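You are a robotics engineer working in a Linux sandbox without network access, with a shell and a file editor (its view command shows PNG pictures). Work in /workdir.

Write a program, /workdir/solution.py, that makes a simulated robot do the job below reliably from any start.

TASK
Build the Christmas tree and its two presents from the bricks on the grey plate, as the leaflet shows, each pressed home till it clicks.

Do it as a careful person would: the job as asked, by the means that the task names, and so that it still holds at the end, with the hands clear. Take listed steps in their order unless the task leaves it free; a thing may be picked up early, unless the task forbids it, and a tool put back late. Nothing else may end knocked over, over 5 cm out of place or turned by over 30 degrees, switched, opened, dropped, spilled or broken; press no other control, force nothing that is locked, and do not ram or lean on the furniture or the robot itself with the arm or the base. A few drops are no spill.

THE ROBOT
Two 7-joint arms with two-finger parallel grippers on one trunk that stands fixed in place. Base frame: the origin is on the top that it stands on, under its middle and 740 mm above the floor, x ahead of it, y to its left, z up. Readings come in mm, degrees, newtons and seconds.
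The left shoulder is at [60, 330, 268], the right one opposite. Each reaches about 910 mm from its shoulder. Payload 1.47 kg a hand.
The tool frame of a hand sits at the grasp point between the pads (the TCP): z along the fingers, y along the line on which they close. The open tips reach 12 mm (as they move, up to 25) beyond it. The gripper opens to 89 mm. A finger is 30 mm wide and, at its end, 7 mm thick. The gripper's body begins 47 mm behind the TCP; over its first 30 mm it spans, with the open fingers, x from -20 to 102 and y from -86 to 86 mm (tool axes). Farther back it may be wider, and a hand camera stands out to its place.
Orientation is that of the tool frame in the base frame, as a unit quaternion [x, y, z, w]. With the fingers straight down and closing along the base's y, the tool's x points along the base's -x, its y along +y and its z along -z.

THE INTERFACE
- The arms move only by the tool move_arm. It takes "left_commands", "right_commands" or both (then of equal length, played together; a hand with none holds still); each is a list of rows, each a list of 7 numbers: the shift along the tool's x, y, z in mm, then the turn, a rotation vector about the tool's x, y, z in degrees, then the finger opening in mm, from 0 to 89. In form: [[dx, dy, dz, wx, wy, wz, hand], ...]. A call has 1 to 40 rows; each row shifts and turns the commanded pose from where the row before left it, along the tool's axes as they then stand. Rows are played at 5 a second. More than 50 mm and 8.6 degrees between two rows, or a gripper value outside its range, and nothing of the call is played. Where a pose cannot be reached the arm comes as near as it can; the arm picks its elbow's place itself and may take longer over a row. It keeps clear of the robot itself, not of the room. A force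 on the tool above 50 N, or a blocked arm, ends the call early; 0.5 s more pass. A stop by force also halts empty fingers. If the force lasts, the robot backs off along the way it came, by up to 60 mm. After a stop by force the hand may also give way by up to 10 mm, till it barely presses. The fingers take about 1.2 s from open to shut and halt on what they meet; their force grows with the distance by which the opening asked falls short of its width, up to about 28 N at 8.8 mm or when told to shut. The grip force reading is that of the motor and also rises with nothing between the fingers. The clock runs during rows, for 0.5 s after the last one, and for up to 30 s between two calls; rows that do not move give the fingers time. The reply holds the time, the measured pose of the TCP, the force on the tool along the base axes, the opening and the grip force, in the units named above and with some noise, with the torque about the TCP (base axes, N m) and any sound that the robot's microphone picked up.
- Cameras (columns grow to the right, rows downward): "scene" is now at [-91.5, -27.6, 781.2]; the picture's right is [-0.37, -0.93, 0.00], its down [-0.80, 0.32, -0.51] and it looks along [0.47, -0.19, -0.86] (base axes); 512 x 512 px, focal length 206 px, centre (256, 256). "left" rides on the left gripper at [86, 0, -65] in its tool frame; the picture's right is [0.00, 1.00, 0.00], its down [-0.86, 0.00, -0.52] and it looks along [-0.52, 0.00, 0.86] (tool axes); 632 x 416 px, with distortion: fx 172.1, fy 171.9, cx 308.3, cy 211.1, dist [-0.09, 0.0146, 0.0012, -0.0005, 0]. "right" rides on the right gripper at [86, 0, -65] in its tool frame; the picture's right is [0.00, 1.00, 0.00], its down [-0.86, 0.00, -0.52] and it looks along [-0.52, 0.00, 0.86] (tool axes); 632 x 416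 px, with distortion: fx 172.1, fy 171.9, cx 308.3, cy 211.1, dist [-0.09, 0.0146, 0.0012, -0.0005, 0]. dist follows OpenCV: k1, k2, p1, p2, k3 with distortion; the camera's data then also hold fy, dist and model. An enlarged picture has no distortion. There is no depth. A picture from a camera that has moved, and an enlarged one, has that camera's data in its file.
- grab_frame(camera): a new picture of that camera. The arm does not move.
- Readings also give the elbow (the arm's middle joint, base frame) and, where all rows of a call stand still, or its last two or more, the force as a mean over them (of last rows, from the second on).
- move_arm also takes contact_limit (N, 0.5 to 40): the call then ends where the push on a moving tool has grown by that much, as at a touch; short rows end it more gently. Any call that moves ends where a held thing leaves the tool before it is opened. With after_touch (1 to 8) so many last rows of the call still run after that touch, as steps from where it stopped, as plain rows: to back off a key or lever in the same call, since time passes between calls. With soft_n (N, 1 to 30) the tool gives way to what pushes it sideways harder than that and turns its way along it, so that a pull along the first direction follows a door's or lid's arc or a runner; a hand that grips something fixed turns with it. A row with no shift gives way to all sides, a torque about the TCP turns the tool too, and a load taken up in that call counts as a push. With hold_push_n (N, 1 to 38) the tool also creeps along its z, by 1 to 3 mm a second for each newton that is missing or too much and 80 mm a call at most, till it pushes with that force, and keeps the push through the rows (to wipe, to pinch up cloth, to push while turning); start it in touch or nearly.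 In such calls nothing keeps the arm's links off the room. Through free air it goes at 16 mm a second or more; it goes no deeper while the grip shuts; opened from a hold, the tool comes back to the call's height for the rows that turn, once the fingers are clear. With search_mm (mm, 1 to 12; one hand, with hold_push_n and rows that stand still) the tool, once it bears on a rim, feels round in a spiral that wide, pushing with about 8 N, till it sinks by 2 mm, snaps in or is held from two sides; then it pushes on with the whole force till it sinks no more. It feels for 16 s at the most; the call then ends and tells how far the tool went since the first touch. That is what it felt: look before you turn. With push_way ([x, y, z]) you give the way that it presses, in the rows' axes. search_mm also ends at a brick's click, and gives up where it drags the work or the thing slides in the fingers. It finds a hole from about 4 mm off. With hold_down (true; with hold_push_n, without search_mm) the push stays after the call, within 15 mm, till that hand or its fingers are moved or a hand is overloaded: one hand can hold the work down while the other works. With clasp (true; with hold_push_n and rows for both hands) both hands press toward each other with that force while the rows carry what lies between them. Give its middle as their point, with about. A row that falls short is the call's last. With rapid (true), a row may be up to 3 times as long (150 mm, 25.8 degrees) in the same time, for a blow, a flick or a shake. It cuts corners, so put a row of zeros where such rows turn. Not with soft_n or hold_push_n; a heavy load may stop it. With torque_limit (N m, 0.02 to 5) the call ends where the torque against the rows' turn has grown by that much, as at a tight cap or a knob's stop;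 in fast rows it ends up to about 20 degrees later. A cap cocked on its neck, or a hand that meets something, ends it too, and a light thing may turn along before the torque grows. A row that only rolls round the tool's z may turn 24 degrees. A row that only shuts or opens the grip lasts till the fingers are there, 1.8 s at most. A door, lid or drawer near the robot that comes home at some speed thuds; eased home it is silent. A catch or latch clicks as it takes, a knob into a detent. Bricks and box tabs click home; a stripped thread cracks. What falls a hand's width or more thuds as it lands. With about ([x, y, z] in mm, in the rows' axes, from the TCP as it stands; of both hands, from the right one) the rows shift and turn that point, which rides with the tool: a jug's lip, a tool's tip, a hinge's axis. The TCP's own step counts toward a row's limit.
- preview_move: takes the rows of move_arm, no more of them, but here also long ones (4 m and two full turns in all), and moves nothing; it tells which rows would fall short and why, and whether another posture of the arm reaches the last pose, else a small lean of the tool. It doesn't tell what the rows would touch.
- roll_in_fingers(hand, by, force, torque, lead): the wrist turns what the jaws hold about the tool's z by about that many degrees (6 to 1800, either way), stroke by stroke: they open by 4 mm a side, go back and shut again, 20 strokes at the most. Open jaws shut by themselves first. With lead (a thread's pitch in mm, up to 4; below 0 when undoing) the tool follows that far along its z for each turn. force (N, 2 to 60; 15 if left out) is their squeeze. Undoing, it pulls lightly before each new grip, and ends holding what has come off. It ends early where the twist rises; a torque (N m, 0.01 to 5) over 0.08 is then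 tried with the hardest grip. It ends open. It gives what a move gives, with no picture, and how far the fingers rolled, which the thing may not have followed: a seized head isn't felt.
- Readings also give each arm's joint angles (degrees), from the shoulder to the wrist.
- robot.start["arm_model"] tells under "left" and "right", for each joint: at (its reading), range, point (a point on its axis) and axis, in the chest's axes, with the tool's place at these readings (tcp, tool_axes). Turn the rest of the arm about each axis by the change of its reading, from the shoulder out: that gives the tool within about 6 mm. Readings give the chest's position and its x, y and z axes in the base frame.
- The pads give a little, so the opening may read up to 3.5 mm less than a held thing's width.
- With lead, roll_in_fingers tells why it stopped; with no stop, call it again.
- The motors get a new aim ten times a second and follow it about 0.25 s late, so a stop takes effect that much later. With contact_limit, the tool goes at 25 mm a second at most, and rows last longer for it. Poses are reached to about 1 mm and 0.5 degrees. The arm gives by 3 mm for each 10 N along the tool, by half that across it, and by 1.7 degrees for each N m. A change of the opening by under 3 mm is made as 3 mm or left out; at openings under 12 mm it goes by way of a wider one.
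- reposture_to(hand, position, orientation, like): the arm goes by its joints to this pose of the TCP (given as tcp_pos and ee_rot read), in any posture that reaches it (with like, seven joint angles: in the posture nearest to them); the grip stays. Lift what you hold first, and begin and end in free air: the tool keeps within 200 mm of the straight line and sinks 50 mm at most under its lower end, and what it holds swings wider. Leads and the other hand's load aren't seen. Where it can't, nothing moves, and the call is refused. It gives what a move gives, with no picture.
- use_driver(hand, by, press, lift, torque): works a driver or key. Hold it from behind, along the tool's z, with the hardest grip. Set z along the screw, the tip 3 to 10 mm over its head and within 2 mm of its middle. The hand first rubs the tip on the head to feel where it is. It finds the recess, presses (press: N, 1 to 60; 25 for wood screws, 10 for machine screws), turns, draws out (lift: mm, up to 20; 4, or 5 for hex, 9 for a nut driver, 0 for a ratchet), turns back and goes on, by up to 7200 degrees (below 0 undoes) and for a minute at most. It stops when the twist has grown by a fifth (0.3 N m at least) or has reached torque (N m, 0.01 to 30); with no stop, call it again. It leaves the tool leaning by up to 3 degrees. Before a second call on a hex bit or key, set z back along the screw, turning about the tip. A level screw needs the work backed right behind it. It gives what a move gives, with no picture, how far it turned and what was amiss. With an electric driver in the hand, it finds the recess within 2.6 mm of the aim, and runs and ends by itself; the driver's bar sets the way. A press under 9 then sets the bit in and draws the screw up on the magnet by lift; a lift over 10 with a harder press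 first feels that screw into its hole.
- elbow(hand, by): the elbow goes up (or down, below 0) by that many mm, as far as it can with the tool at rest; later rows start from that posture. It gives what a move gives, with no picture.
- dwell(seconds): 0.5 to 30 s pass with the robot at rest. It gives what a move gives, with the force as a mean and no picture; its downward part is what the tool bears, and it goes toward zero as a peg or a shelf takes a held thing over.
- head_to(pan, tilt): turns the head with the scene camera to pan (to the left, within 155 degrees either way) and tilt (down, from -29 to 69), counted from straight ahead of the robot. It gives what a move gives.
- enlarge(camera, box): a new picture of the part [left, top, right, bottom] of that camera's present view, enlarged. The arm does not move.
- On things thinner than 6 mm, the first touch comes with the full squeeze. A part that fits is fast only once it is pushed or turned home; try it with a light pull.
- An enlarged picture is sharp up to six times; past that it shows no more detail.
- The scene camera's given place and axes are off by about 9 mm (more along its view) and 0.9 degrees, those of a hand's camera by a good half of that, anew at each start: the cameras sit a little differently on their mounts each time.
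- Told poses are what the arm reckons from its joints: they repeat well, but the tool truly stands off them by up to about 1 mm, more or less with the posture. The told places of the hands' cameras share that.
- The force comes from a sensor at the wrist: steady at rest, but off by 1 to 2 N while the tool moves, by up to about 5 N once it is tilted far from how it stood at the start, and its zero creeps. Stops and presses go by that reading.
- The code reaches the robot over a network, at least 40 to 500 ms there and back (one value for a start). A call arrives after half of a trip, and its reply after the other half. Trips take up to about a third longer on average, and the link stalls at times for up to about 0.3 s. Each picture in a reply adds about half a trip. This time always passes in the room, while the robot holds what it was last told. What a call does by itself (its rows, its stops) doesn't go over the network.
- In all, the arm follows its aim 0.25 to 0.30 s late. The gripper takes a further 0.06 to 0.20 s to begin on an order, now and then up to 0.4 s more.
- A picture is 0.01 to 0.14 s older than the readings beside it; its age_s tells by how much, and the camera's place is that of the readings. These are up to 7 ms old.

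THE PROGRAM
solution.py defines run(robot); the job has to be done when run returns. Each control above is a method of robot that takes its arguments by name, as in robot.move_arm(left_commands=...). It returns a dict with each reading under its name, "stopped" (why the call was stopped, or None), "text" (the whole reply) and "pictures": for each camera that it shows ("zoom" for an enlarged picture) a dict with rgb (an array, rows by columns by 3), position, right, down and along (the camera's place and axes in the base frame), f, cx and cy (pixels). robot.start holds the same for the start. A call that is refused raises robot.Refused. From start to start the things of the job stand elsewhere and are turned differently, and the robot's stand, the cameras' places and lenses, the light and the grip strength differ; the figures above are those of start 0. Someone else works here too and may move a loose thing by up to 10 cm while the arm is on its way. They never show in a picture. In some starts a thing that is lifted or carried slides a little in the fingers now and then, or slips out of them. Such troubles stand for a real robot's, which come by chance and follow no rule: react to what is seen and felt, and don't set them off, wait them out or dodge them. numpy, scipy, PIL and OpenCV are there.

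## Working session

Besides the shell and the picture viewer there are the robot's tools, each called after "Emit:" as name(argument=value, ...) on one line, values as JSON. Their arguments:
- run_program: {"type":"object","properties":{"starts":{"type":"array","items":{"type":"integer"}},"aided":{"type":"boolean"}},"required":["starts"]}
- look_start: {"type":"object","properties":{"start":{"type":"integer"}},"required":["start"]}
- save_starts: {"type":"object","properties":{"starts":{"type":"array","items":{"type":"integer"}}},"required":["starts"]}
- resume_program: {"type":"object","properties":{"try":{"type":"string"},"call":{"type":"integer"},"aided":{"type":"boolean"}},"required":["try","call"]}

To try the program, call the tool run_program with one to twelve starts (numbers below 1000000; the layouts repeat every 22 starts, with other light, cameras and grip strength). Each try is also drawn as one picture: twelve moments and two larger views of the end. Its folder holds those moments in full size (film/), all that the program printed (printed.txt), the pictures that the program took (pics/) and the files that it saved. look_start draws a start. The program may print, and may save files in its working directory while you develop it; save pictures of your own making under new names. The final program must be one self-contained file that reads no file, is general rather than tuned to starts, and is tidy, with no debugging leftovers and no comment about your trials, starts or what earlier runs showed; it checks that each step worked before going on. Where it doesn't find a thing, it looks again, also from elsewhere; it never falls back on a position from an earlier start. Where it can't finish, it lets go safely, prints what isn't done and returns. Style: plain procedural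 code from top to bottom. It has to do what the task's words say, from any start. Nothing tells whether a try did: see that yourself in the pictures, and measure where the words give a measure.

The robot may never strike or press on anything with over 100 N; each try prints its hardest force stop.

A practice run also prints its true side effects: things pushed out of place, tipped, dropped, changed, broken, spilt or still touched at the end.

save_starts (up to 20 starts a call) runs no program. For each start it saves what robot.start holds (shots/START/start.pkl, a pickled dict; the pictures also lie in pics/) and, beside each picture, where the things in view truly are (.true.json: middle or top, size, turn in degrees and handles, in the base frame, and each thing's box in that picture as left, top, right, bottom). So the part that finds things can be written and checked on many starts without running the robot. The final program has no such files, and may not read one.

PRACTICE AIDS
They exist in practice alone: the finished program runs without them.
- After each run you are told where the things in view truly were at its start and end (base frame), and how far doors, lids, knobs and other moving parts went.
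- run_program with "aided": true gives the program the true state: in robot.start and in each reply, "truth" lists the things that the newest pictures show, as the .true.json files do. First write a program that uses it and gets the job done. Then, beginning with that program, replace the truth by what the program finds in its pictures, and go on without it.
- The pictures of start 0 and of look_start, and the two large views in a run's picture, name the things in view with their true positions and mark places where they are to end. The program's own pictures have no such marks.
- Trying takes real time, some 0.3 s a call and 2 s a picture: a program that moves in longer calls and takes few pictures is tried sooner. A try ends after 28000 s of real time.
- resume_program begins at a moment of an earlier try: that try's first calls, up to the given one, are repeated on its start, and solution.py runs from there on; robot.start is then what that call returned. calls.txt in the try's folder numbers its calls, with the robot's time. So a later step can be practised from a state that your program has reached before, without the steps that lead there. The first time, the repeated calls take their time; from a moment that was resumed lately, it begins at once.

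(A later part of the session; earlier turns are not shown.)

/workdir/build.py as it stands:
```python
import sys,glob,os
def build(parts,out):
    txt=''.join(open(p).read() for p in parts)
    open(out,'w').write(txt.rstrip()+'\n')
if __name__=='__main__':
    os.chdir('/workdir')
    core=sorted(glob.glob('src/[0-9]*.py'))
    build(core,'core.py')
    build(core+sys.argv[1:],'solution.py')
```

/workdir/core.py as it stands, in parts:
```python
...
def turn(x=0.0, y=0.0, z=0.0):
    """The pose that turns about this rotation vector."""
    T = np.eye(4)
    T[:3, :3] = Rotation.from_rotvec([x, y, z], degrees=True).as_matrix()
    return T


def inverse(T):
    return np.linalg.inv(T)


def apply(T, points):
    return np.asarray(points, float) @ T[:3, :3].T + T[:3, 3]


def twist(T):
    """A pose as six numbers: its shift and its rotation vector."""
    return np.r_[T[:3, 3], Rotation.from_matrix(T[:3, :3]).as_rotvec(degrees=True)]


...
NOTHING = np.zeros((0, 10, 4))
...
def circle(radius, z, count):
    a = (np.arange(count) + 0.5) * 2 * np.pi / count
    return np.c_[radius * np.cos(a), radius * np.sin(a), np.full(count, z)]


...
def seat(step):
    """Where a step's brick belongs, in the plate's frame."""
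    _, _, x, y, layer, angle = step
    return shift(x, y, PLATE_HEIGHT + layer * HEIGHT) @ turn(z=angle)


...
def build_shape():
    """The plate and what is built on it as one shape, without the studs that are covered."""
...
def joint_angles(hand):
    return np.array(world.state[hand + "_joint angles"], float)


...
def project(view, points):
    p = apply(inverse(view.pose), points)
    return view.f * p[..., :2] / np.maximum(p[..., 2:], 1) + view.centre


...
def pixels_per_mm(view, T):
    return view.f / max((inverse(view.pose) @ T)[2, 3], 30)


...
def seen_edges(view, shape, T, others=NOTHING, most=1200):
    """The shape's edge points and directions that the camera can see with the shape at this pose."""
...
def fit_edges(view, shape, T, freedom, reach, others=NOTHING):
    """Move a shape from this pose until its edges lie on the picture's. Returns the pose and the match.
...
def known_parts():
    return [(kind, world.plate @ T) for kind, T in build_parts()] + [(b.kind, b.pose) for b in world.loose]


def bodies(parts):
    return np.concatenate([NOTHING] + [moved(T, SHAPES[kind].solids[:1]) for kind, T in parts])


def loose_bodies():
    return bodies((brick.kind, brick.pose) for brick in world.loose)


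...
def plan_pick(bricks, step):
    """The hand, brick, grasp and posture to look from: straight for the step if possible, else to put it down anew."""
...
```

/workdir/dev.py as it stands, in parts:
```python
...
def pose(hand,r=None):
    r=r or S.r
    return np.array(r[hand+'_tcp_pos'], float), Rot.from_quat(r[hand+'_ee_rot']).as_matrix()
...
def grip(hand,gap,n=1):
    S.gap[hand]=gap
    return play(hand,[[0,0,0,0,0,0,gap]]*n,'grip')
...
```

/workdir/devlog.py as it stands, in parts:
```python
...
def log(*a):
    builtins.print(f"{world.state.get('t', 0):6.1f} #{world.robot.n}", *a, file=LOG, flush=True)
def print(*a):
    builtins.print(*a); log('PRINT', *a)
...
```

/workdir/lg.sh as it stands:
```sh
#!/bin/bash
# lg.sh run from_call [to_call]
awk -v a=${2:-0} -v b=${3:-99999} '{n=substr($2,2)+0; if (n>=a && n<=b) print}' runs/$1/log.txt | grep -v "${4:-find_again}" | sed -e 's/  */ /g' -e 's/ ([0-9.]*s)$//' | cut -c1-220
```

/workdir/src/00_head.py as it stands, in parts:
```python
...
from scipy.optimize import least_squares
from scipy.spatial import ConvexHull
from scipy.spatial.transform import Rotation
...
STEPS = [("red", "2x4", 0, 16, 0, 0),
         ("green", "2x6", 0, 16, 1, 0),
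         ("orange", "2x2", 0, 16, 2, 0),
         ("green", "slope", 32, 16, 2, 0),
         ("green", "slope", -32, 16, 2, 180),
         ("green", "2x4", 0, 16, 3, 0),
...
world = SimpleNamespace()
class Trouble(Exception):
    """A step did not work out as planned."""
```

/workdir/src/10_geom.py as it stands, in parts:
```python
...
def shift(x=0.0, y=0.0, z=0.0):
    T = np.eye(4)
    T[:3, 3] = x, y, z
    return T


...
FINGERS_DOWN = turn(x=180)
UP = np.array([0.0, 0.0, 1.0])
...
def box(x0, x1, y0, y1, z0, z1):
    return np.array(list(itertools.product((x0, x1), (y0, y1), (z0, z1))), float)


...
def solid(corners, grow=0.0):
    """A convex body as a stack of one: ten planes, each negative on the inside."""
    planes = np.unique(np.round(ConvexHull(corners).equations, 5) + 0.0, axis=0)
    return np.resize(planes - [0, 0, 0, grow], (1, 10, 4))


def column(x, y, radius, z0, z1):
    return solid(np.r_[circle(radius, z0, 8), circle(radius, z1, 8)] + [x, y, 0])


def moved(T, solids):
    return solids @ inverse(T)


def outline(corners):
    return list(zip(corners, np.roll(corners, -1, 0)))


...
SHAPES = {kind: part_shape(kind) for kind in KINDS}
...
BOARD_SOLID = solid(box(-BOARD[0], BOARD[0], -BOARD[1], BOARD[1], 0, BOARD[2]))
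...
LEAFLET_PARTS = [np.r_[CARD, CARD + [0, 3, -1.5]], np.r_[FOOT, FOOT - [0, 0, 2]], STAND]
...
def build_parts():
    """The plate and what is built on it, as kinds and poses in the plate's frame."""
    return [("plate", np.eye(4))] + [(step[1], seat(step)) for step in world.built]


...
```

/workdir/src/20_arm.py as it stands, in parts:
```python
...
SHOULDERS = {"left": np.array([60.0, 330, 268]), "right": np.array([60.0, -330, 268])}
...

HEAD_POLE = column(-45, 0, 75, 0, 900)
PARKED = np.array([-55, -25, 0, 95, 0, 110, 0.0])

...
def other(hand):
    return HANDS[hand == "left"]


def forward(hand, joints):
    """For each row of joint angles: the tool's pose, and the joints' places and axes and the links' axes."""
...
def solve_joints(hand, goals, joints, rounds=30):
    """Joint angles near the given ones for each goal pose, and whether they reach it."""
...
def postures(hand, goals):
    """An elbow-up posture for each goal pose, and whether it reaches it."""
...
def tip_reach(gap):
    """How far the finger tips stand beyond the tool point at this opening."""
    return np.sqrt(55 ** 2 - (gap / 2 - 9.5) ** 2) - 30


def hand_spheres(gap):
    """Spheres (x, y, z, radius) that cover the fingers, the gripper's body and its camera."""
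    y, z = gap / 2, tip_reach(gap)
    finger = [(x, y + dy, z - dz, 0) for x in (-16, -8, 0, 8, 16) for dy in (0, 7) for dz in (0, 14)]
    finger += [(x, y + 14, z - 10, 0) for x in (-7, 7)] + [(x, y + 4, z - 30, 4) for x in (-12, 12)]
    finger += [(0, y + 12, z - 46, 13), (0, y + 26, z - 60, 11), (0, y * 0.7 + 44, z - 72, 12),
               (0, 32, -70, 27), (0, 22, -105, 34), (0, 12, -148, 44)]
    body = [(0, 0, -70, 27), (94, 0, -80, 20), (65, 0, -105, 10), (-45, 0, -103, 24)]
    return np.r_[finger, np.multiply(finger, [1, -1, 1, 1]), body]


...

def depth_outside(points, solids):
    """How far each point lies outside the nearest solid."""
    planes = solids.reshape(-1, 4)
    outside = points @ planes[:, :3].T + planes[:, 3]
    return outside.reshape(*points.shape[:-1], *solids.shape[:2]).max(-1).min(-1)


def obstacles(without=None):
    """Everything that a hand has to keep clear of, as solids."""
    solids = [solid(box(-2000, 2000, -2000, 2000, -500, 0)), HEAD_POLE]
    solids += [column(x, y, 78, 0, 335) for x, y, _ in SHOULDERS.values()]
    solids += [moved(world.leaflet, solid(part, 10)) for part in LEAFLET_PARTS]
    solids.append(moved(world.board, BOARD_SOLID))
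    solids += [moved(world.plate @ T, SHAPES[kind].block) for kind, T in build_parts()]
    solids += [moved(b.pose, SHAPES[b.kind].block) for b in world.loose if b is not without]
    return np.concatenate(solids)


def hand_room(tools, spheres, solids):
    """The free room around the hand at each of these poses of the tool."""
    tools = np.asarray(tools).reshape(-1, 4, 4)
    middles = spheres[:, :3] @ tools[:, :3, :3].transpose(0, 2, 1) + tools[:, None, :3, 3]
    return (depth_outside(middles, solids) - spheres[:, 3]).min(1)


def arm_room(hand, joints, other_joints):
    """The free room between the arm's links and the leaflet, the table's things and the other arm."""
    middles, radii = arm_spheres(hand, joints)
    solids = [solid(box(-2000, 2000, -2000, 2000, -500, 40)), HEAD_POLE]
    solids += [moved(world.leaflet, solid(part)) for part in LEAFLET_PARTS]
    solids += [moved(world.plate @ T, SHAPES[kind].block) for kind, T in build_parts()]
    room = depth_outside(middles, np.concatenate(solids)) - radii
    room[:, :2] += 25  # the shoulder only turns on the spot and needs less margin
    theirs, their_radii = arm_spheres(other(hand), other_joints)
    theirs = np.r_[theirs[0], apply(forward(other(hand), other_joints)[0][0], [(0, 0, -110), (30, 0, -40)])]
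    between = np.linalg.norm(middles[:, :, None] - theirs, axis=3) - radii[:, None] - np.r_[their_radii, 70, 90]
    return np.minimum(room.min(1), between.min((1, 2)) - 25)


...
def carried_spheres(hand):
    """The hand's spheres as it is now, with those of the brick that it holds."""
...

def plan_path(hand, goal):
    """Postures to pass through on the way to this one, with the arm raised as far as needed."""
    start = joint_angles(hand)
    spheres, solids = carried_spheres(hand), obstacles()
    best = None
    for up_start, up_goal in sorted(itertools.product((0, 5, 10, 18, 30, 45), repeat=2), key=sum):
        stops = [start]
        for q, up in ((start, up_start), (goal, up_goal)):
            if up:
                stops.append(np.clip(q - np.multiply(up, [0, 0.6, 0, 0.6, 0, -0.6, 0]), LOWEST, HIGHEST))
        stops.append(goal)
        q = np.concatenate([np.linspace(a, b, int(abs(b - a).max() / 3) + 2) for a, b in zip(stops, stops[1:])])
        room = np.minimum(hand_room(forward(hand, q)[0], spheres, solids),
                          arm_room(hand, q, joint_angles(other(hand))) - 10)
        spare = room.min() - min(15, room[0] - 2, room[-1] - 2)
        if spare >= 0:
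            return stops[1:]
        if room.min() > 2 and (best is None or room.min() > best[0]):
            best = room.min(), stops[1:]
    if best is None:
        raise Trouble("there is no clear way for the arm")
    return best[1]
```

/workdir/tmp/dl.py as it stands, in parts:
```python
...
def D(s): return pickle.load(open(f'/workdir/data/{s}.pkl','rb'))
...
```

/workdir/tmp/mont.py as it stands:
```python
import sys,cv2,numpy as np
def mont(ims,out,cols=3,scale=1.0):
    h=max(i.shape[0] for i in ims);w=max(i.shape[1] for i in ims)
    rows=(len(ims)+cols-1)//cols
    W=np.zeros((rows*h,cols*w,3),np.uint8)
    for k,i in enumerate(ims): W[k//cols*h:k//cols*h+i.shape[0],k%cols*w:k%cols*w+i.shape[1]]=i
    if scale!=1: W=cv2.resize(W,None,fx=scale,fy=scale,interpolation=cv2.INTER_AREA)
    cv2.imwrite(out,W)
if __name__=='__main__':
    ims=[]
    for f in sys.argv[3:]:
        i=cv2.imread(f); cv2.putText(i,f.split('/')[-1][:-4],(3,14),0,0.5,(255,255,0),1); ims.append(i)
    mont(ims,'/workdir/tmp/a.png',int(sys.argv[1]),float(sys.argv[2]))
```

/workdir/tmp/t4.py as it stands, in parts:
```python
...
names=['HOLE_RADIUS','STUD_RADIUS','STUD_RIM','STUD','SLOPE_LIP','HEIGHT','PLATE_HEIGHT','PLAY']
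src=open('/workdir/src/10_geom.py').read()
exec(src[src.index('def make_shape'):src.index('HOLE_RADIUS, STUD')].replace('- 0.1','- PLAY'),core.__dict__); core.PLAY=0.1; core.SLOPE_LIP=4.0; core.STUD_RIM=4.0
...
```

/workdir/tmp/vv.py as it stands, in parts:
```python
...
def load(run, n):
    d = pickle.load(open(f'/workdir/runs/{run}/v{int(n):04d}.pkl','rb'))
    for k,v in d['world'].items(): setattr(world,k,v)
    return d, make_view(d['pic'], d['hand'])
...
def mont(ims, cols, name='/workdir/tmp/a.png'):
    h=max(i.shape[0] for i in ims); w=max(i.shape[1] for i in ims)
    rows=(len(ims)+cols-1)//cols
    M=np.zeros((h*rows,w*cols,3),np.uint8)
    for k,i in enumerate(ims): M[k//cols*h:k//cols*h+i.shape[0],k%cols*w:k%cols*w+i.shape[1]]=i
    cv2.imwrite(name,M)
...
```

```bash
cd /workdir && ls runs/022_start6 | head -20; ls runs/022_start6/film; cat runs/022_start6/printed.txt | head -30; ./lg.sh 022_start6 0 140 'find_again|identify|search_build' | head -70; grep -c . runs/022_start6/calls.txt
```

```text
calls.txt
film
film.png
log.txt
pics
printed.txt
solution.py
v0008.pkl
v0009.pkl
v0010.pkl
v0012.pkl
v0014.pkl
v0016.pkl
v0018.pkl
v0020.pkl
v0021.pkl
v0022.pkl
v0023.pkl
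v0024.pkl
v0025.pkl
00_0s.png
01_36s.png
02_76s.png
03_99s.png
04_140s.png
05_194s.png
06_269s.png
07_371s.png
08_509s.png
09_606s.png
10_715s.png
11_799s.png
With the red 2x2 brick: the brick could not be taken squarely.
With the red 2x2 brick: the brick could not be taken squarely.
Not built in: the red 2x2 brick.
Not built in: the blue 2x2 brick.
 3.8 #3 find_board_and_leaflet [533.9 203.1 0. 179.7 0. ] [ 630.4 -108. 0. -179.9 0. ]
 16.9 #8 find_again board [516.8 198.4 0. 179.9 0. ] 0.88
 16.9 #9 find_again leaflet [ 629.6 -108.7 0. -179.6 0. ] 0.97
 16.9 #10 search_build [515.1 199.7 8.9 179.4 0.3] 0.85
 20.2 #12 search_build [512.3 204. 6.9 179.5 0.2] 0.96
 23.2 #14 search_build [516.4 210.9 10.1 179.6 0.2] 0.96
 26.3 #16 search_build [517.9 204.9 10. 179.5 0.2] 0.97
 30.4 #18 search_build [518.7 204.8 10.4 179.6 0.1] 0.96
 30.4 #18 calibrate left [ 5.6 -2.41 -3.75 0.05 -0.26 -0.2 ] [518.2 205. 10. 179.6 0.1]
 32.5 #20 find_again board [520.4 203.1 0. 180. 0. ] 0.89
 32.5 #21 find_again leaflet [ 634.6 -103.2 0. -179.6 0. ] 0.99
 32.5 #22 search_build [519. 204.5 11.1 179.6 0.1] 0.85
 32.5 #24 identify red [640. 208. 20.] 1517 None False -> 2x2 [639.9 208.1 9.9 5.7 0.7] 0.90
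 32.5 #24 identify green [734. 194. 20.] 1429 None False -> slope [ 733.4 192. 9.8 -116.2 0.8] 0.90
 32.5 #25 identify red [891. 243. 20.] 2381 None False -> 2x4 [905.2 240.5 -1.2 14.6 0.3] 0.86
 32.5 #25 identify green [825. 207. 20.] 1598 None False -> 2x2 [828.4 205.7 8.1 52.9 0.5] 0.89
 32.5 #26 identify orange [670. 93. 20.] 1663 None False -> 2x2 [670.3 92. 10. 68.4 0.7] 0.87
 32.5 #26 identify green [733. 131. 20.] 1466 None False -> slope [737.4 131. 9.4 2.5 0.8] 0.91
 32.5 #27 identify yellow [760. 331. 20.] 638 None False -> round [769.5 330.9 9.5 22.4 0.6] 0.88
 32.5 #28 identify green [350. 268. 20.] 3775 None False -> 2x6 [ 350.8 268.5 9.2 -179.3 0.3] 0.92
 32.5 #29 identify green [388. 195. 20.] 1316 None False -> slope [385.2 196.1 9.9 177.5 0.7] 0.88
 32.5 #30 identify green [387. 129. 20.] 1579 None False -> slope [387. 127.9 8. 2.3 0.8] 0.94
 32.5 #32 identify green [311. 338. 20.] 2893 None False -> 2x4 [311.5 338.2 8.6 59.5 0.8] 0.91
 32.5 #33 identify blue [219. 241. 20.] 1722 None False -> 2x2 [216.5 240.4 7.6 42.7 0.6] 0.92
 32.5 #33 survey 12 missing {}
 32.5 #33 survey 12 missing {}
 32.5 #33 plan_pick left red 2x4 [905.2 240.5 -1.2 14.6 0.3] grip [-19.31 -0. 32.63 -0. -45. -0. ] gap 48 cost 14.5 q [ 12. 58. -7. 70. -49. 16. 69.]
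 52.9 #36 plan_pick left red 2x4 [902.4 241.1 0.8 14.9 0.4] grip [-19.31 0. 32.63 -0. -45. -0. ] gap 48 cost 14.5 q [ 12. 57. -7. 70. -48. 17. 68.]
 61.6 #41 look_at_held [-20.13 0.39 32.69 -0.86 -45.18 0.17] 0.76 gap 31.6
 65.2 #44 look_at_held [-20.17 0.19 32.76 -0.52 -45.17 0.26] 0.8 gap 31.6
 71.7 #48 put_down [652.5 291. 10. 0. 0. ]
 71.7 #48 plan_pick left red 2x4 [652.5 291. 10. 0. 0. ] grip [ 0. 0. 32.63 0. 0. 0. ] gap 48 cost 0.0 q [ 4. 31. 0. 95. 0. 53. 4.]
 76.2 #52 plan_pick left red 2x4 [652.5 289.9 10.1 -0.1 0.4] grip [ 0. 0. 32.63 0. -0. -0. ] gap 48 cost 0.0 q [ 4. 32. 0. 95. 0. 54. 4.]
 81.6 #57 look_at_held [-0.22 0.12 32.41 -0.05 -0.1 0.07] 0.78 gap 31.6
 83.9 #60 locate_build [518.3 204.8 10.1 179.6 0.1] 0.93
 84.8 #62 sight off [-0.23 -0.1 20.05 0.07 -0.14 -0.05] m [0.78, 0.92] grip [-0.43 0.1 32.5 0.03 -0.01 0.12] plate [518.2 205. 10. 179.6 0.1]
 86.1 #64 sight off [-0.15 0.21 7.5 -0.06 -0.25 0.07] m [0.79, 0.91] grip [-0.33 0.18 32.44 -0.1 0.09 0.01] plate [518.1 204.8 9.9 179.6 0.1]
 87.0 #66 sight off [-0.11 0.09 7.4 -0.08 -0.23 0.02] m [0.79, 0.91] grip [-0.35 0.18 32.46 -0.13 0.07 0.05] plate [518.1 204.8 9.8 179.6 0.1]
 89.8 #68 touch_down True [ 0.2 -0.19 3.6 -0.36 0.13 -179.98]
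 94.1 #71 move_arm {'hold_push_n': 23.8} stopped: None heard: click {} [[-0.3, 0.5, 22.3]]
 99.3 #73 press 28 click True grip force 28.1
 99.3 #74 sight off [-0.14 -0.05 -0.03 -0.06 0.16 0.04] m [0.78, 0.91] grip [-0.46 0.13 32.41 0.07 0.15 -0.06] plate [517.9 205. 9.9 179.6 0.1]
 99.3 #74 press_held True
 101.6 #77 locate_build [518. 204.9 9.9 179.5 0.2] 0.94
 101.6 #77 height_over_seat 0.2445931681388633 [0.87, 0.86]
 101.6 #77 build_step DONE ('red', '2x4')
 101.6 #77 plan_pick left green 2x6 [ 350.8 268.5 9.2 -179.3 0.3] grip [ -0. 0. 32.63 -0. -0. 180. ] gap 48 cost 0.0 q [ 12. -21. 0. 161. 0. 40. 12.]
 104.4 #80 plan_pick left green 2x6 [ 350.3 269.7 9.8 -179.3 0.4] grip [ -0. 0. 32.63 -0. -0. 180. ] gap 48 cost 0.0 q [ 12. -21. 0. 161. 0. 41. 12.]
 109.9 #85 look_at_held [ 0.83 0.13 32.39 -0.03 -0.13 -179.99] 0.84 gap 31.6
 112.3 #87 locate_build [518.4 204.9 9.9 179.6 0.2] 0.84
 113.2 #89 sight off [ 0.29 -0.26 19.58 0.16 -0.07 -0.13] m [0.83, 0.91] grip [ 0.45 0.14 32.64 0.33 -0.24 -179.95] plate [518.3 204.9 9.9 179.6 0.1]
 114.7 #91 sight off [-0.03 -0.26 7.45 0.23 -0.03 -0.13] m [0.84, 0.91] grip [ 0.52 0.17 32.58 0.24 -0.35 -179.97] plate [518.2 205. 9.8 179.6 0.1]
 116.4 #93 sight off [-0.1 0.43 7.18 0.15 -0.03 -0.1 ] m [0.83, 0.91] grip [ 0.56 0.14 32.56 0.19 -0.24 -179.95] plate [518.2 205. 9.8 179.7 0.1]
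 119.4 #95 touch_down True [ 0.27 0.22 3.58 0.15 -0.14 -0.1 ]
 123.7 #98 move_arm {'hold_push_n': 23.8} stopped: None heard: click {} [[0.1, -0.5, 22.8]]
 128.9 #100 press 28 click True grip force 27.9
 128.9 #101 sight off [ 0.07 0.03 0.04 0.08 -0.54 -0.06] m [0.83, 0.9] grip [ 0.34 0.1 32.32 1.46 -0.01 -179.97] plate [518.2 204.6 9.9 179.6 0.2]
 128.9 #101 press_held True
 131.2 #104 locate_build [518.6 204.3 10.1 179.6 0.2] 0.87
 131.2 #104 height_over_seat -0.09797908155867863 [0.84, 0.84]
 131.2 #104 build_step DONE ('green', '2x6')
 131.2 #104 plan_pick left orange 2x2 [670.3 92. 10. 68.4 0.7] grip [ 0. 0. 32.63 0. 0. -90. ] gap 48 cost 0.0 q [21. 43. 0. 75. 1. 61. -1.]
 134.5 #107 plan_pick left orange 2x2 [668.4 93. 10. 68.7 0.8] grip [ 0. 0. 32.63 -0. 0. -90. ] gap 48 cost 0.0 q [21. 44. 0. 73. 0. 63. -0.]
 140.1 #112 look_at_held [ -0.2 0.1 32.62 -0.36 0.37 -89.9 ] 0.76 gap 31.6
 142.0 #114 locate_build [518. 204.6 10. 179.6 0.1] 0.84
 143.0 #116 sight off [-0.17 -0.28 20.51 -0.19 0.27 0.07] m [0.73, 0.88] grip [ -0.26 0.12 32.71 -0.67 0.55 -89.92] plate [518.1 204.6 9.9 179.5 0. ]
 144.2 #118 sight off [-0.55 0.15 6.95 -0.34 0.38 0.18] m [0.73, 0.89] grip [ -0.18 0.2 32.71 -0.88 0.58 -90.03] plate [518.2 204.4 9.9 179.5 0.1]
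 145.2 #120 sight off [-0.51 0.3 7.12 0.08 0.22 0.74] m [0.78, 0.89] grip [ -0.08 0.4 32.56 -0.96 0.11 -90.57] plate [518.1 204.5 10. 179.5 0. ]
 148.3 #122 touch_down True [ -0.03 0.31 3.02 0.07 -0.25 -90.06]
 150.4 #124 move_arm {'hold_push_n': 16.8} stopped: None heard: click {} [[-0.7, 0.5, 16.7]]
588
```

View /workdir/start0/pics/000_scene.png

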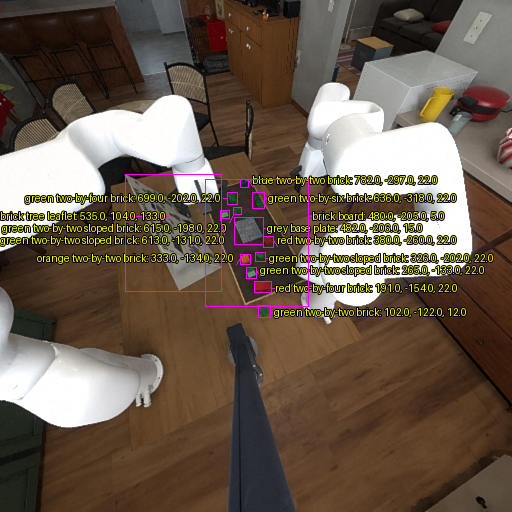

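```bash
cd /workdir && python3 - <<'E'
import sys; sys.path.insert(0,'tmp')
from dl import *
d=D(0); print([e['tag'] for e in d['log']])
E
python3 tmp/vv.py 022_start6 21 022_start7 $(./lg.sh 022_start7 0 60 zzz | grep 'find_again leaflet' | tail -1 | awk '{print substr($2,2)}')
```

```text
['scene_up', 'scene_up_zoom', 'scene_park', 'wide', 'half', 'half', 'plate_far', 'brick', 'brick', 'brick', 'brick', 'brick', 'brick', 'brick', 'brick', 'brick', 'brick', 'brick', 'brick', 'plate', 'plate', 'plate']
```

View /workdir/tmp/a.png

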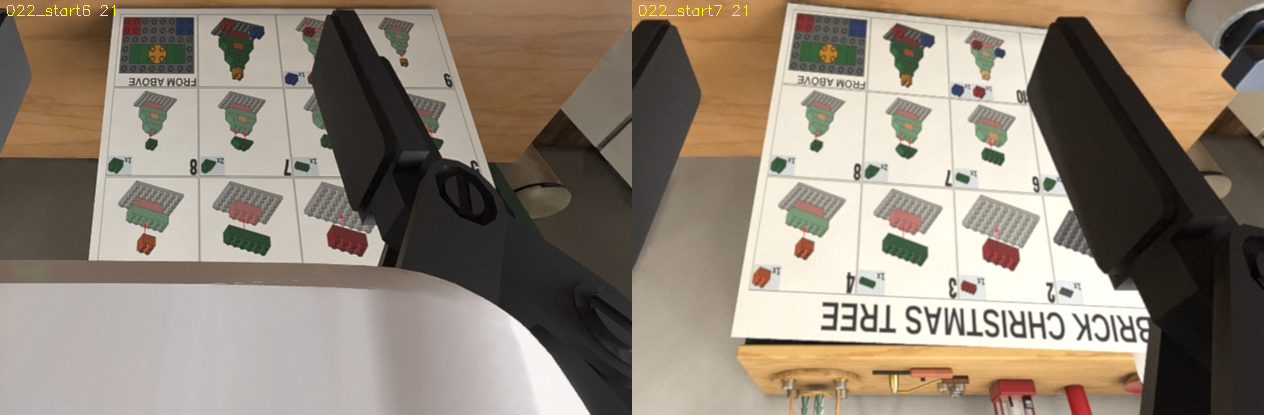

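```bash
cd /workdir && ls runs/022_start6/pics | wc -l; ls runs/022_start6/pics | head; ls runs/022_start6/*.pkl | wc -l; head -20 runs/022_start6/calls.txt | cut -c1-150; stat -c '%y %n' runs/022_start6/solution.py runs/022_start6/v0008.pkl runs/022_start6/log.txt runs/022_start7/v0008.pkl runs/022_start7/log.txt solution.py; du -sh runs; df -h /workdir | tail -1; awk '{print $3}' runs/022_start6/calls.txt | sort | uniq -c
```

```text
354
000_left.json
000_left.png
000_right.json
000_right.png
000_scene.json
000_scene.png
003_scene.json
003_scene.png
010_zoom.json
010_zoom.png
173
1 1.6 s move_arm
2 3.8 s move_arm
3 3.8 s grab_frame
4 9.9 s reposture_to
5 12.0 s reposture_to
6 14.2 s reposture_to
7 16.9 s reposture_to
8 16.9 s enlarge
9 17.4 s enlarge
10 17.7 s enlarge
11 20.2 s reposture_to
12 20.2 s enlarge
13 23.2 s reposture_to
14 23.3 s enlarge
15 26.3 s reposture_to
16 26.4 s enlarge
17 30.4 s reposture_to
18 30.4 s enlarge
19 32.5 s reposture_to
20 32.6 s enlarge
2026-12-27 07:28:03.359026810 +0000 runs/022_start6/solution.py
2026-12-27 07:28:24.621716821 +0000 runs/022_start6/v0008.pkl
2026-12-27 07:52:00.393768566 +0000 runs/022_start6/log.txt
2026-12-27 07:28:22.906846495 +0000 runs/022_start7/v0008.pkl
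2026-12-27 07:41:47.821746177 +0000 runs/022_start7/log.txt
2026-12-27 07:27:24.372864944 +0000 solution.py
1.6G	runs
/dev/vda        252G  3.5G   78G   5% /
    588 s
```

```bash
cd /workdir && python3 - <<'E'
import re
def sub(path, old, new, count=1):
    s=open(path).read()
    assert old in s, (path, old)
    open(path,'w').write(s.replace(old,new,count))
sub('src/10_geom.py','''    """A convex body as a stack of one: ten planes, each negative on the inside."""
    planes = np.unique(np.round(ConvexHull(corners).equations, 5) + 0.0, axis=0)
    return np.resize(planes - [0, 0, 0, grow], (1, 10, 4))
''','''    """A convex body as a stack of one: ten planes, each negative on the inside. Spare ones lie far off."""
    planes = np.unique(np.round(ConvexHull(corners).equations, 5) + 0.0, axis=0) - [0, 0, 0, grow]
    return np.r_[planes, np.tile([0, 0, 0, -1000], (10, 1))][None, :10]
''')
sub('src/10_geom.py','''def outline(corners):''','''def depth_outside(points, solids):
    """How far each point lies outside the nearest solid, at the least."""
    planes = solids.reshape(-1, 4)
    outside = (points @ planes[:, :3].T + planes[:, 3]).reshape(*points.shape[:-1], len(solids), 10)
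    depth = outside.max(-1)
    near = np.nonzero((depth > 0) & (depth < 70))  # off an edge or a corner, the planes add up
    beyond = np.maximum(outside[near], 0)
    way = np.einsum("np,npi->ni", beyond, solids[near[-1], :, :3])
    depth[near] = np.maximum(depth[near], (beyond ** 2).sum(1) / np.linalg.norm(way, axis=1))
    return depth.min(-1)


def outline(corners):''')
s=open('src/20_arm.py').read()
a=s.index('def depth_outside'); b=s.index('def hand_room')
s=s[:a]+'''def obstacles(without=None):
    """Everything that a hand has to keep clear of, as solids."""
    solids = [TABLE, HEAD_POLE, ARM_BASES, moved(world.leaflet, LEAFLET_ROOM), moved(world.board, BOARD_SOLID)]
    solids += [moved(world.plate @ T, SHAPES[kind].block) for kind, T in build_parts()]
    solids += [moved(brick.pose, SHAPES[brick.kind].block) for brick in world.loose if brick is not without]
    return np.concatenate(solids)


'''+s[b:]
s=s.replace('''HEAD_POLE = column(-45, 0, 75, 0, 900)
''','''TABLE = solid(box(-2000, 2000, -2000, 2000, -500, 0))
HEAD_POLE = column(-45, 0, 75, 0, 900)
ARM_BASES = np.concatenate([column(x, y, 78, 0, 335) for x, y, _ in SHOULDERS.values()])
LEAFLET_ROOM = np.concatenate([solid(part, 10) for part in LEAFLET_PARTS])
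''')
s=s.replace('''    solids = [solid(box(-2000, 2000, -2000, 2000, -500, 40)), HEAD_POLE]
    solids += [moved(world.leaflet, solid(part)) for part in LEAFLET_PARTS]
''','''    solids = [moved(shift(z=40), TABLE), HEAD_POLE, moved(world.leaflet, SHAPES["leaflet"].solids)]
''')
s=s.replace('''    finger = [(x, y + dy, z - dz, 0) for x in (-16, -8, 0, 8, 16) for dy in (0, 7) for dz in (0, 14)]
''','''    finger = [(x, y + dy, z - dz, 0) for x in (-16, -8, 0, 8, 16) for dy in (0, 7) for dz in (0, 14)]
    finger += [(x, y + 7, z, 0) for x in (-12, -4, 4, 12)]
''')
a=s.index('def plan_path')
s=s[:a]+'''def stopovers(hand, start, goal):
    """Postures that a path may pass through: above its two ends, and high over the table."""
    ends = np.repeat([start, goal], 8, axis=0)
    tools = forward(hand, ends)[0]
    outward = (tools[:, :3, 3] - SHOULDERS[hand]) * [1, 1, 0]
    out, up = np.tile([(0, 30), (0, 70), (0, 120), (0, 200), (50, 50), (100, 120), (-50, 50), (-100, 120)], (2, 1)).T
    tools[:, :3, 3] += out[:, None] * outward / np.linalg.norm(outward, axis=1)[:, None] + up[:, None] * UP
    high = [(base, shoulder, 0, elbow, 0, 180 - shoulder - elbow, (start[6] + goal[6]) / 2)
            for base in range(-55, 80, 22) for shoulder, elbow in ((-25, 95), (-20, 125), (0, 95), (20, 60), (20, 90))]
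    return np.r_[solve_joints(hand, tools, ends, 12)[0], high]


def plan_path(hand, goal):
    """Postures to pass through on the way to this one: the shortest chain of legs that leaves enough room."""
    def room_at(joints):
        return np.minimum(hand_room(forward(hand, joints)[0], spheres, solids),
                          arm_room(hand, joints, joint_angles(other(hand))) - 5)

    spheres, solids = carried_spheres(hand), obstacles()
    stops = stopovers(hand, joint_angles(hand), goal)
    stops = np.r_[[joint_angles(hand), goal], stops[room_at(stops) > 8]]
    cost = 30 + np.abs((stops[:, None] - stops) * [1, 1, 1, 1, 0.5, 0.5, 0.3]).sum(2)
    checked = set()
    while True:
        total, following = dijkstra(cost, indices=1, return_predecessors=True)
        if total[0] > 1e5:
            raise Trouble("there is no clear way for the arm")
        path = [0]
        while path[-1] != 1:
            path.append(following[path[-1]])
        legs = {(min(leg), max(leg)) for leg in zip(path, path[1:])} - checked
        if not legs:
            return stops[path[1:]]
        for a, b in legs:
            room = room_at(np.linspace(stops[a], stops[b], int(np.abs(stops[a] - stops[b]).max() / 2.5) + 5))
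            gain = np.linspace(-2, 40, len(room))
            wanted = np.minimum(np.minimum(room[0] + gain, room[-1] + gain[::-1]), 15)
            blocked = room.min() < min(3, room[0] - 2, room[-1] - 2)
            cost[a, b] = cost[b, a] = cost[a, b] + 40 * max(0, (wanted - room).max()) + 1e6 * blocked
        checked |= legs


'''
open('src/20_arm.py','w').write(s)
sub('src/00_head.py','from scipy.spatial import ConvexHull','from scipy.sparse.csgraph import dijkstra\nfrom scipy.spatial import ConvexHull')
E
python3 build.py devlog.py; python3 - <<'E'
import sys; sys.path.insert(0,'/workdir/tmp')
from vv import *
import time
np.set_printoptions(precision=1, suppress=True, linewidth=220)
y,z=44,tip_reach(88)
for gap in (9,32,48,89):
  y, z = gap / 2, tip_reach(gap)
  for c in (np.r_[box(-17, 17, y, y + 8, z - 42, z + 0.5), box(-9, 9, y, y + 16, z - 42, z - 8)], np.r_[box(-13, 13, y, y + 26, z - 45, z - 35), box(-13, 13, 10, 85, -62, -60)]):
    print(gap,len(np.unique(np.round(ConvexHull(c).equations, 5) + 0.0, axis=0)))
def show(hand,goal):
    t=time.time(); p=plan_path(hand,goal); t=time.time()-t
    stops=np.r_[[joint_angles(hand)],p]; print(stops, round(t,2))
    spheres, solids = carried_spheres(hand), obstacles()
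    q = np.concatenate([np.linspace(a, b, int(abs(b - a).max() / 6) + 2) for a, b in zip(stops, stops[1:])])
    print(hand_room(forward(hand, q)[0], spheres, solids).round(), arm_room(hand, q, joint_angles(other(hand))).round(),sep='\n')
d,v=load('022_start7',369)
show('left', postures('left', world.plate@shift(0,16,200)@FINGERS_DOWN)[0][0])
show('left', PARKED)
d,v=load('022_start7',299)
p=plan_pick([b for b in world.loose if b.kind=='2x2' and b.colour=='green'],STEPS[8])
print(p.hand, p.brick.pose[:3,3])
show('left',p.joints)
E
```

```text
9 9
9 8
32 9
32 8
48 9
48 8
89 9
89 8
[[ 78.4  13.3   4.2 131.5   1.6  24.  -11.2]
 [ 55.  -20.    0.  125.    0.   75.   19.1]
 [ 51.   45.3  -0.   54.   -0.2  80.9  49.4]] 0.17
[ 10.  40.  72. 105. 126. 151. 151. 142. 130. 117. 117. 137. 153. 140. 137. 133. 126. 117. 105.  91.  75.  58.  38.]
[19. 17. 28. 47. 55. 74. 85. 71. 74. 96. 96. 77. 78. 94. 82. 62. 58. 55. 36. 38. 32. 35. 35.]
[[ 78.4  13.3   4.2 131.5   1.6  24.  -11.2]
 [ 55.  -20.    0.  125.    0.   75.   -5.6]
 [-55.  -25.    0.   95.    0.  110.    0. ]] 0.2
[ 10.  36.  65.  95. 126. 147. 148. 140. 127. 112. 112.  94.  75.  54.  34.  30.  41.  47.  63. 100. 137. 172. 189. 185. 195. 202. 207. 206. 198. 185.]
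[ 19.  17.  28.  47.  55.  74.  85.  71.  74.  96.  96.  95.  88.  81.  79.  82.  76.  80. 102.  94.  86.  78.  70.  63.  56.  49.  43.  51.  45.  53.]
left [ 171.3 -208.4    9.2]
[[ 56.1  28.5   0.2  81.3 -11.4  59.4  46.2]
 [ 33.   20.    0.   90.    0.   70.   12. ]
 [ 76.5  13.6   0.4 126.2   7.8  28.3 -22.3]] 0.08
[99. 99. 99. 99. 98. 66. 36. 36. 70. 70. 70. 64. 63. 86. 70. 37.]
[40. 33. 43. 43. 43. 36. 48. 48. 38. 45. 49. 60. 54. 45. 36. 13.]
```

```bash
cd /workdir && cat > tmp/a1.py <<'E'
# held-fit study: collect sight views from runs
import sys,re; sys.path.insert(0,'/workdir/tmp')
from vv import *
np.set_printoptions(precision=2, suppress=True, linewidth=220)
def episodes(run):
    eps=[]; cur=None; clicked=False
    for l in open(f'/workdir/runs/{run}/log.txt'):
        p=l.split(); n=int(p[1][1:]); what=p[2]
        if what=='plan_pick': cur=None
        if what=='look_at_held' and cur is None and 'TROUBLE' not in l:
            cur=dict(run=run,first=n,sights=[],seated=None); eps.append(cur); clicked=False
        if cur is None: continue
        if what=='press': clicked='click True' in l
        if what=='sight' and 'TROUBLE' not in l:
            cur['sights'].append(n)
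            if clicked and cur['seated'] is None: cur['seated']=n
    return [e for e in eps if e['seated']]
if __name__=='__main__':
  for run in sys.argv[1:]:
    for e in episodes(run):
        d,view=load(run,e['first']); hand=d['hand']; held=world.held[hand]; g0=held.grip.copy(); step=STEPS[len(world.built)]
        print(run,step[:2],'planned',twist(g0@FINGERS_DOWN))
        for n in [e['first']]+e['sights']:
            d,view=load(run,n)
            others=bodies(known_parts()[1:])
            across=abs(g0[1,1])>0.7
            out=[]
            for fr in ((3,3,3,4,4,4),(3,0.1,0.1,0.1,0.1,0.1) if across else (0.1,3,0.1,0.1,0.1,0.1)):
                T,m=fit_edges(view,SHAPES[held.kind],view.tool@g0,fr,2,others)
                out.append((twist(inverse(view.tool)@T@inverse(g0)@shift(*g0[:3,3]))-np.r_[g0[:3,3],0,0,0],m,T))
            s=''
            if n==e['seated']:
                T=out[1][2]
                P,m=fit_edges(view,build_shape(),world.plate,(4,4,2,.5,.5,3),3,np.r_[moved(T,SHAPES[held.kind].solids),loose_bodies()])
                true=min((P@seat(step)@turn(z=a) for a in range(0,360,90)),key=lambda S:np.abs(twist(inverse(S)@T)).max())
                s='TRUE '+str(twist(inverse(view.tool)@true@inverse(g0)@shift(*g0[:3,3]))-np.r_[g0[:3,3],0,0,0])
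            if n in (e['first'],e['sights'][0],e['sights'][2],e['seated']): print('  ',n,out[0][0],round(out[0][1],2),'|',out[1][0][:3],round(out[1][1],2),s)
E
python3 tmp/a1.py 022_start6 022_start7
```

```text
022_start6 ('red', '2x4') planned [ 0.    0.   32.63  0.   -0.   -0.  ]
   57 [-0.77  0.12  0.08 -0.05 -0.1   0.07] 0.78 | [-0.69  0.1   0.03] 0.78 
   62 [-0.97  0.11  0.17  0.03 -0.01  0.12] 0.78 | [-0.77  0.1   0.02] 0.78 
   66 [-0.87  0.19  0.1  -0.16 -0.15  0.02] 0.8 | [-0.76  0.11  0.03] 0.77 
   74 [-0.97  0.17  0.01 -0.02 -0.18 -0.11] 0.8 | [-0.91  0.1   0.  ] 0.76 TRUE [-0.32  0.08 -0.25  0.13  0.31 -0.01]
022_start6 ('green', '2x6') planned [ -0.     0.    32.63  -0.    -0.   180.  ]
   85 [ 0.28  0.13  0.06 -0.08  0.02  0.01] 0.84 | [0.3  0.09 0.03] 0.84 
   89 [-0.1   0.14  0.31 -0.15 -0.21  0.05] 0.83 | [0.17 0.08 0.07] 0.82 
   93 [ 0.01  0.14  0.23 -0.15 -0.12  0.05] 0.83 | [0.2  0.08 0.06] 0.82 
   101 [-0.2   0.1  -0.01 -0.01 -0.93  0.02] 0.83 | [-0.05  0.07 -0.08] 0.77 TRUE [ 0.41  0.07 -0.28  0.07 -0.39 -0.04]
022_start6 ('orange', '2x2') planned [  0.     0.    32.63  -0.     0.   -90.  ]
   112 [-0.75  0.1   0.29  0.01  0.47  0.1 ] 0.76 | [-0.65  0.11  0.09] 0.76 
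   116 [-0.8   0.12  0.37 -0.08  0.77  0.08] 0.73 | [-0.69  0.07  0.04] 0.69 
   120 [-0.71  0.12  0.32  0.03  0.74  0.13] 0.72 | [-0.58  0.09  0.04] 0.69 
   128 [-1.35  0.12  0.37  0.09 -0.07 -0.06] 0.7 | [-0.9   0.08  0.02] 0.69 TRUE [-0.34  0.09 -0.33  0.   -0.19 -0.32]
022_start6 ('green', 'slope') planned [   3.      0.     32.63    0.      0.   -180.  ]
   139 [-0.31 -0.14 -0.06  0.87 -0.14  0.02] 0.89 | [-0.35  0.02 -0.05] 0.81 
   143 [-0.12 -0.2  -0.19  1.24  0.5   0.38] 0.82 | [-0.34  0.05 -0.02] 0.75 
   147 [ 0.03  0.21 -0.4   0.41 -0.16 -0.64] 0.86 | [-0.39  0.06 -0.  ] 0.75 
   157 [-0.72 -0.23 -0.02  1.09 -0.86  0.17] 0.77 | [-0.5   0.06  0.  ] 0.64 TRUE [ 0.25 -0.09 -0.57  1.02 -0.14 -0.02]
022_start6 ('green', 'slope') planned [-3.    0.   32.63  0.    0.    0.  ]
   169 [ 0.85  0.14 -0.34 -0.46  0.94  0.62] 0.72 | [ 0.32 -0.11  0.03] 0.69 
   174 [-0.06  0.28  0.42 -1.04 -0.15 -0.28] 0.72 | [0.33 0.01 0.04] 0.68 
   178 [ 0.01  0.3   0.43 -1.06  0.04 -0.29] 0.72 | [0.38 0.01 0.04] 0.67 
   246 [-0.82  0.64 -1.28 -2.81 -3.59 -0.9 ] 0.74 | [-0.95 -0.02  0.01] 0.65 TRUE [ 1.04  0.47 -2.5  -2.5  -2.66 -0.88]
022_start6 ('green', '2x4') planned [ 5.54 -0.   35.03 -0.   12.    0.  ]
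   257 [-0.08  0.33 -0.11 -0.83 -0.01 -0.38] 0.84 | [-0.18 -0.02 -0.  ] 0.79 
   261 [-0.16  0.32 -0.15 -0.85  0.15 -0.32] 0.8 | [-0.41  0.    0.06] 0.77 
   265 [-0.11  0.24 -0.22 -0.66  0.15 -0.3 ] 0.79 | [-0.42 -0.02  0.05] 0.76 
   273 [-0.32  0.19 -0.2  -0.49  0.27 -0.14] 0.75 | [-0.76  0.01  0.15] 0.77 TRUE [ 0.5   0.2  -0.56 -0.65  0.4  -0.21]
022_start6 ('green', 'slope') planned [  0.     0.    32.63   0.    -0.   180.  ]
   284 [-0.23 -0.18 -0.14  0.22 -0.26  0.58] 0.88 | [-0.28 -0.   -0.01] 0.86 
   288 [-0.06 -0.05 -0.26 -0.03  0.18  0.69] 0.8 | [-0.24  0.04 -0.03] 0.79 
   292 [-0.03 -0.02 -0.31 -0.03  0.36  0.52] 0.78 | [-0.3   0.04 -0.03] 0.78 
   300 [-0.31 -0.19 -0.3   0.19 -0.09  1.02] 0.76 | [-0.6   0.03 -0.01] 0.76 TRUE [ 0.47  0.19 -0.54 -0.32  0.02  0.16]
022_start6 ('green', 'slope') planned [-3.    0.   32.63 -0.    0.    0.  ]
   311 [-0.59 -0.12 -0.35  1.06  0.14  1.22] 0.8 | [-1.01  0.   -0.01] 0.76 
   315 [-0.57  0.02 -0.49  0.81 -0.26  0.82] 0.78 | [-0.93  0.03 -0.02] 0.72 
   319 [-0.54  0.02 -0.4   0.67  0.01  0.5 ] 0.72 | [-0.9   0.02 -0.01] 0.72 
   339 [-2.33  0.54 -0.82 -1.62 -4.87 -1.73] 0.8 | [-1.4  -0.03 -0.01] 0.7 TRUE [-0.37  0.   -2.01 -0.02 -1.04 -0.17]
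022_start6 ('green', '2x2') planned [  4.24  -0.    37.11   9.42  -9.42 -89.64]
   350 [-0.1  -0.1   1.08  0.25  1.04  0.41] 0.8 | [0.36 0.08 0.19] 0.8 
   354 [-0.03  0.03  0.66  0.09 -0.11  0.16] 0.79 | [0.44 0.08 0.18] 0.77 
   358 [ 0.03  0.06  0.56  0.07 -0.22  0.03] 0.78 | [0.43 0.07 0.17] 0.76 
   366 [-0.61 -0.13  0.64  0.31 -1.19  0.58] 0.77 | [0.54 0.05 0.12] 0.72 TRUE [-0.08  0.13 -0.01  0.19 -0.96 -0.03]
022_start6 ('yellow', 'round') planned [ 0.   -0.   32.65  0.    0.   -0.  ]
   377 [-0.1   0.08 -0.5   0.03 -0.09  0.14] 0.78 | [-0.47  0.04 -0.09] 0.75 
   381 [-0.09  0.09 -0.42  0.05  0.14  0.34] 0.74 | [-0.49  0.04 -0.05] 0.73 
   385 [-0.11  0.08 -0.39  0.03  0.12  0.33] 0.76 | [-0.47  0.05 -0.04] 0.74 
   393 [ 0.09  0.11 -1.33 -0.1  -0.96  0.34] 0.74 | [-1.24  0.01 -0.02] 0.61 TRUE [-0.14  0.12 -1.12 -0.04 -0.05  0.23]
022_start7 ('red', '2x4') planned [ 0.    0.   32.63 -0.   -0.   -0.  ]
   54 [ 0.47  0.36  0.28 -0.1  -0.33 -0.43] 0.86 | [0.76 0.22 0.09] 0.82 
   58 [ 0.28  0.43  0.36 -0.21 -0.37 -0.48] 0.86 | [0.72 0.2  0.07] 0.8 
   62 [ 0.44  0.41  0.25 -0.2  -0.28 -0.48] 0.87 | [0.72 0.19 0.07] 0.82 
   70 [ 0.48  0.54 -0.07 -0.79  0.17 -0.56] 0.86 | [ 0.39  0.13 -0.03] 0.79 TRUE [ 1.    0.46 -0.34 -0.72  0.35 -0.43]
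022_start7 ('green', '2x6') planned [ 0.    0.   32.63  0.    0.   -0.  ]
   81 [-0.25  0.32  0.33  0.17 -0.45 -0.61] 0.86 | [0.14 0.2  0.07] 0.77 
   85 [-0.41  0.29  0.45  0.24 -0.55 -0.57] 0.87 | [0.12 0.23 0.1 ] 0.78 
   89 [-0.43  0.34  0.45  0.15 -0.54 -0.63] 0.86 | [0.14 0.22 0.08] 0.76 
   97 [-0.41  0.3   0.16  0.37 -0.45 -0.61] 0.87 | [-0.09  0.25  0.  ] 0.79 TRUE [ 0.13  0.23 -0.17  0.42 -0.23 -0.51]
022_start7 ('orange', '2x2') planned [ 0.    0.   32.63  0.    0.    0.  ]
   108 [ 0.39  0.38  0.19  0.16 -0.69 -0.56] 0.82 | [0.65 0.2  0.03] 0.72 
   113 [ 0.38  0.49  0.16 -0.06 -0.48 -0.81] 0.87 | [0.71 0.22 0.01] 0.78 
   117 [ 0.65  0.51 -0.   -0.13 -0.3  -0.81] 0.86 | [ 0.76  0.22 -0.01] 0.78 
   125 [-0.16  0.58  0.23 -0.6  -0.82 -1.  ] 0.84 | [ 0.5   0.13 -0.02] 0.74 TRUE [ 0.97  0.33 -0.41 -0.2  -0.44 -0.74]
022_start7 ('green', 'slope') planned [   3.      0.     32.63    0.      0.   -180.  ]
   136 [ 0.04  0.26 -0.07  0.5  -0.53 -0.88] 0.78 | [0.02 0.14 0.  ] 0.75 
   141 [ 1.09  1.55  1.02  0.74  2.05 -7.2 ] 0.32 | [ 2.5  -0.06  0.  ] 0.28 
   145 [ 0.69  0.28  2.25 -0.59  2.12  0.68] 0.36 | [ 2.22 -0.08  0.01] 0.29 
   167 [-0.28  0.88  3.13 -0.26  0.07 -0.37] 0.56 | [3.4  0.03 0.  ] 0.45 TRUE [ 0.64  0.39  3.03 -0.25 -0.75 -0.79]
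022_start7 ('green', 'slope') planned [-3.   -0.   32.63  0.    0.    0.  ]
   179 [-4.33  0.67  2.16  0.23 -0.71 -0.7 ] 0.38 | [-2.41  0.01 -0.  ] 0.25 
   184 [-3.27  0.89  1.57  0.09  1.12 -0.52] 0.29 | [-2.25 -0.02  0.  ] 0.21 
   188 [-3.2   0.53  2.21  0.9   3.63  0.02] 0.43 | [-2.24 -0.03  0.  ] 0.23 
   196 [-3.87  0.94  2.1  -0.92  2.8  -1.1 ] 0.37 | [-2.79 -0.04  0.02] 0.29 TRUE [ 0.44  0.6   3.59 -0.6   0.14 -0.91]
022_start7 ('green', '2x4') planned [ -0.     0.    32.63  -0.    -0.   180.  ]
   207 [-0.22  0.35  0.82  0.05  0.08 -0.71] 0.83 | [0.3  0.15 0.24] 0.65 
   211 [-0.19  0.33  0.79  0.11  0.06 -0.64] 0.85 | [0.41 0.19 0.19] 0.69 
   215 [-0.15  0.35  0.78  0.03  0.08 -0.67] 0.85 | [0.47 0.18 0.18] 0.7 
   223 [-0.41  0.4   0.75 -0.13 -0.27 -0.64] 0.86 | [0.55 0.19 0.08] 0.74 TRUE [ 0.24  0.5   0.4  -0.03  0.05 -0.58]
022_start7 ('green', 'slope') planned [  0.     0.    32.63  -0.    -0.   180.  ]
   235 [-0.49  0.25  0.02  0.39 -0.3  -0.76] 0.8 | [-0.53  0.11 -0.01] 0.71 
   240 [-0.33  0.35 -0.09  0.63  0.1  -0.97] 0.75 | [-0.48  0.12 -0.01] 0.65 
   244 [-0.3   0.37 -0.1   0.6   0.02 -1.02] 0.76 | [-0.44  0.13 -0.02] 0.64 
   252 [-0.39  0.49 -0.11  0.54  0.28 -1.44] 0.78 | [-0.61  0.14 -0.02] 0.62 TRUE [ 0.38  0.35 -0.57  0.86  0.48 -0.62]
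022_start7 ('green', 'slope') planned [-3.   -0.   32.63 -0.    0.    0.  ]
   263 [-0.32  0.67 -0.59  0.16  1.25 -0.21] 0.84 | [-1.26  0.11 -0.02] 0.65 
   267 [-0.58  0.67 -0.49 -0.05  0.91 -0.25] 0.83 | [-1.31  0.11 -0.03] 0.61 
   271 [-0.21  0.61 -0.65  0.14  1.46 -0.14] 0.83 | [-1.31  0.15 -0.04] 0.6 
   279 [-0.92  0.5  -0.71  0.46  1.49 -0.25] 0.87 | [-2.17  0.11 -0.  ] 0.62 TRUE [ 0.55  0.26 -1.4   0.42  2.27 -0.39]
022_start7 ('green', '2x2') planned [-0.    0.   32.63 -0.   -0.   -0.  ]
   335 [-0.17  0.21  0.28  0.8  -0.45 -0.41] 0.86 | [0.15 0.24 0.05] 0.73 
   341 [-0.13  0.32  0.24  0.65 -0.17 -0.69] 0.85 | [0.14 0.24 0.04] 0.71 
   345 [ 0.06  0.35  0.12  0.57 -0.21 -0.7 ] 0.84 | [0.23 0.26 0.02] 0.71 
   353 [-0.48  0.4   0.04  0.22 -0.95 -1.02] 0.81 | [-0.17  0.14 -0.01] 0.63 TRUE [ 0.09  0.23 -0.69  0.38 -0.52 -0.69]
```

```bash
cd /workdir && cat > tmp/a2.py <<'E'
import sys; sys.path.insert(0,'/workdir/tmp')
from a1 import *
ims=[]
for run,n in (('022_start7',279),('022_start7',196),('022_start7',252),('022_start6',157)):
    d,view=load(run,n); hand=d['hand']; held=world.held[hand]; step=STEPS[len(world.built)]
    T=view.tool@held.grip
    P,m=fit_edges(view,build_shape(),world.plate,(4,4,2,.5,.5,3),3,np.r_[moved(T,SHAPES[held.kind].solids),loose_bodies()])
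    S=P@seat(step)
    px=project(view,apply(S,SHAPES['slope'].corners)); c=(px.min(0)+px.max(0))/2
    s=4; w,h=80,60
    x0,y0=int(c[0]-w),int(c[1]-h)
    img=cv2.resize(d['pic']['rgb'][...,::-1],None,fx=s,fy=s,interpolation=cv2.INTER_CUBIC)
    img=(255*(img/255.)**0.6).astype(np.uint8)
    for sh,TT,col,o in ((SHAPES['slope'],S,(255,255,0),NOTHING),(build_shape(),P,(255,0,255),moved(S,SHAPES['slope'].solids))):
        p,_=seen_edges(view,sh,TT,o,most=4000)
        for x,y in (project(view,apply(TT,p))+0.5)*s-0.5: cv2.circle(img,(int(round(x)),int(round(y))),1,col,-1)
    print(pixels_per_mm(view,S))
    ims.append(img[y0*s:(y0+2*h)*s,x0*s:(x0+2*w)*s])
mont(ims,2)
E
python3 tmp/a2.py
```

```text
4.791723094578046
3.9383670474226946
4.381982599444185
4.528110793614107
```

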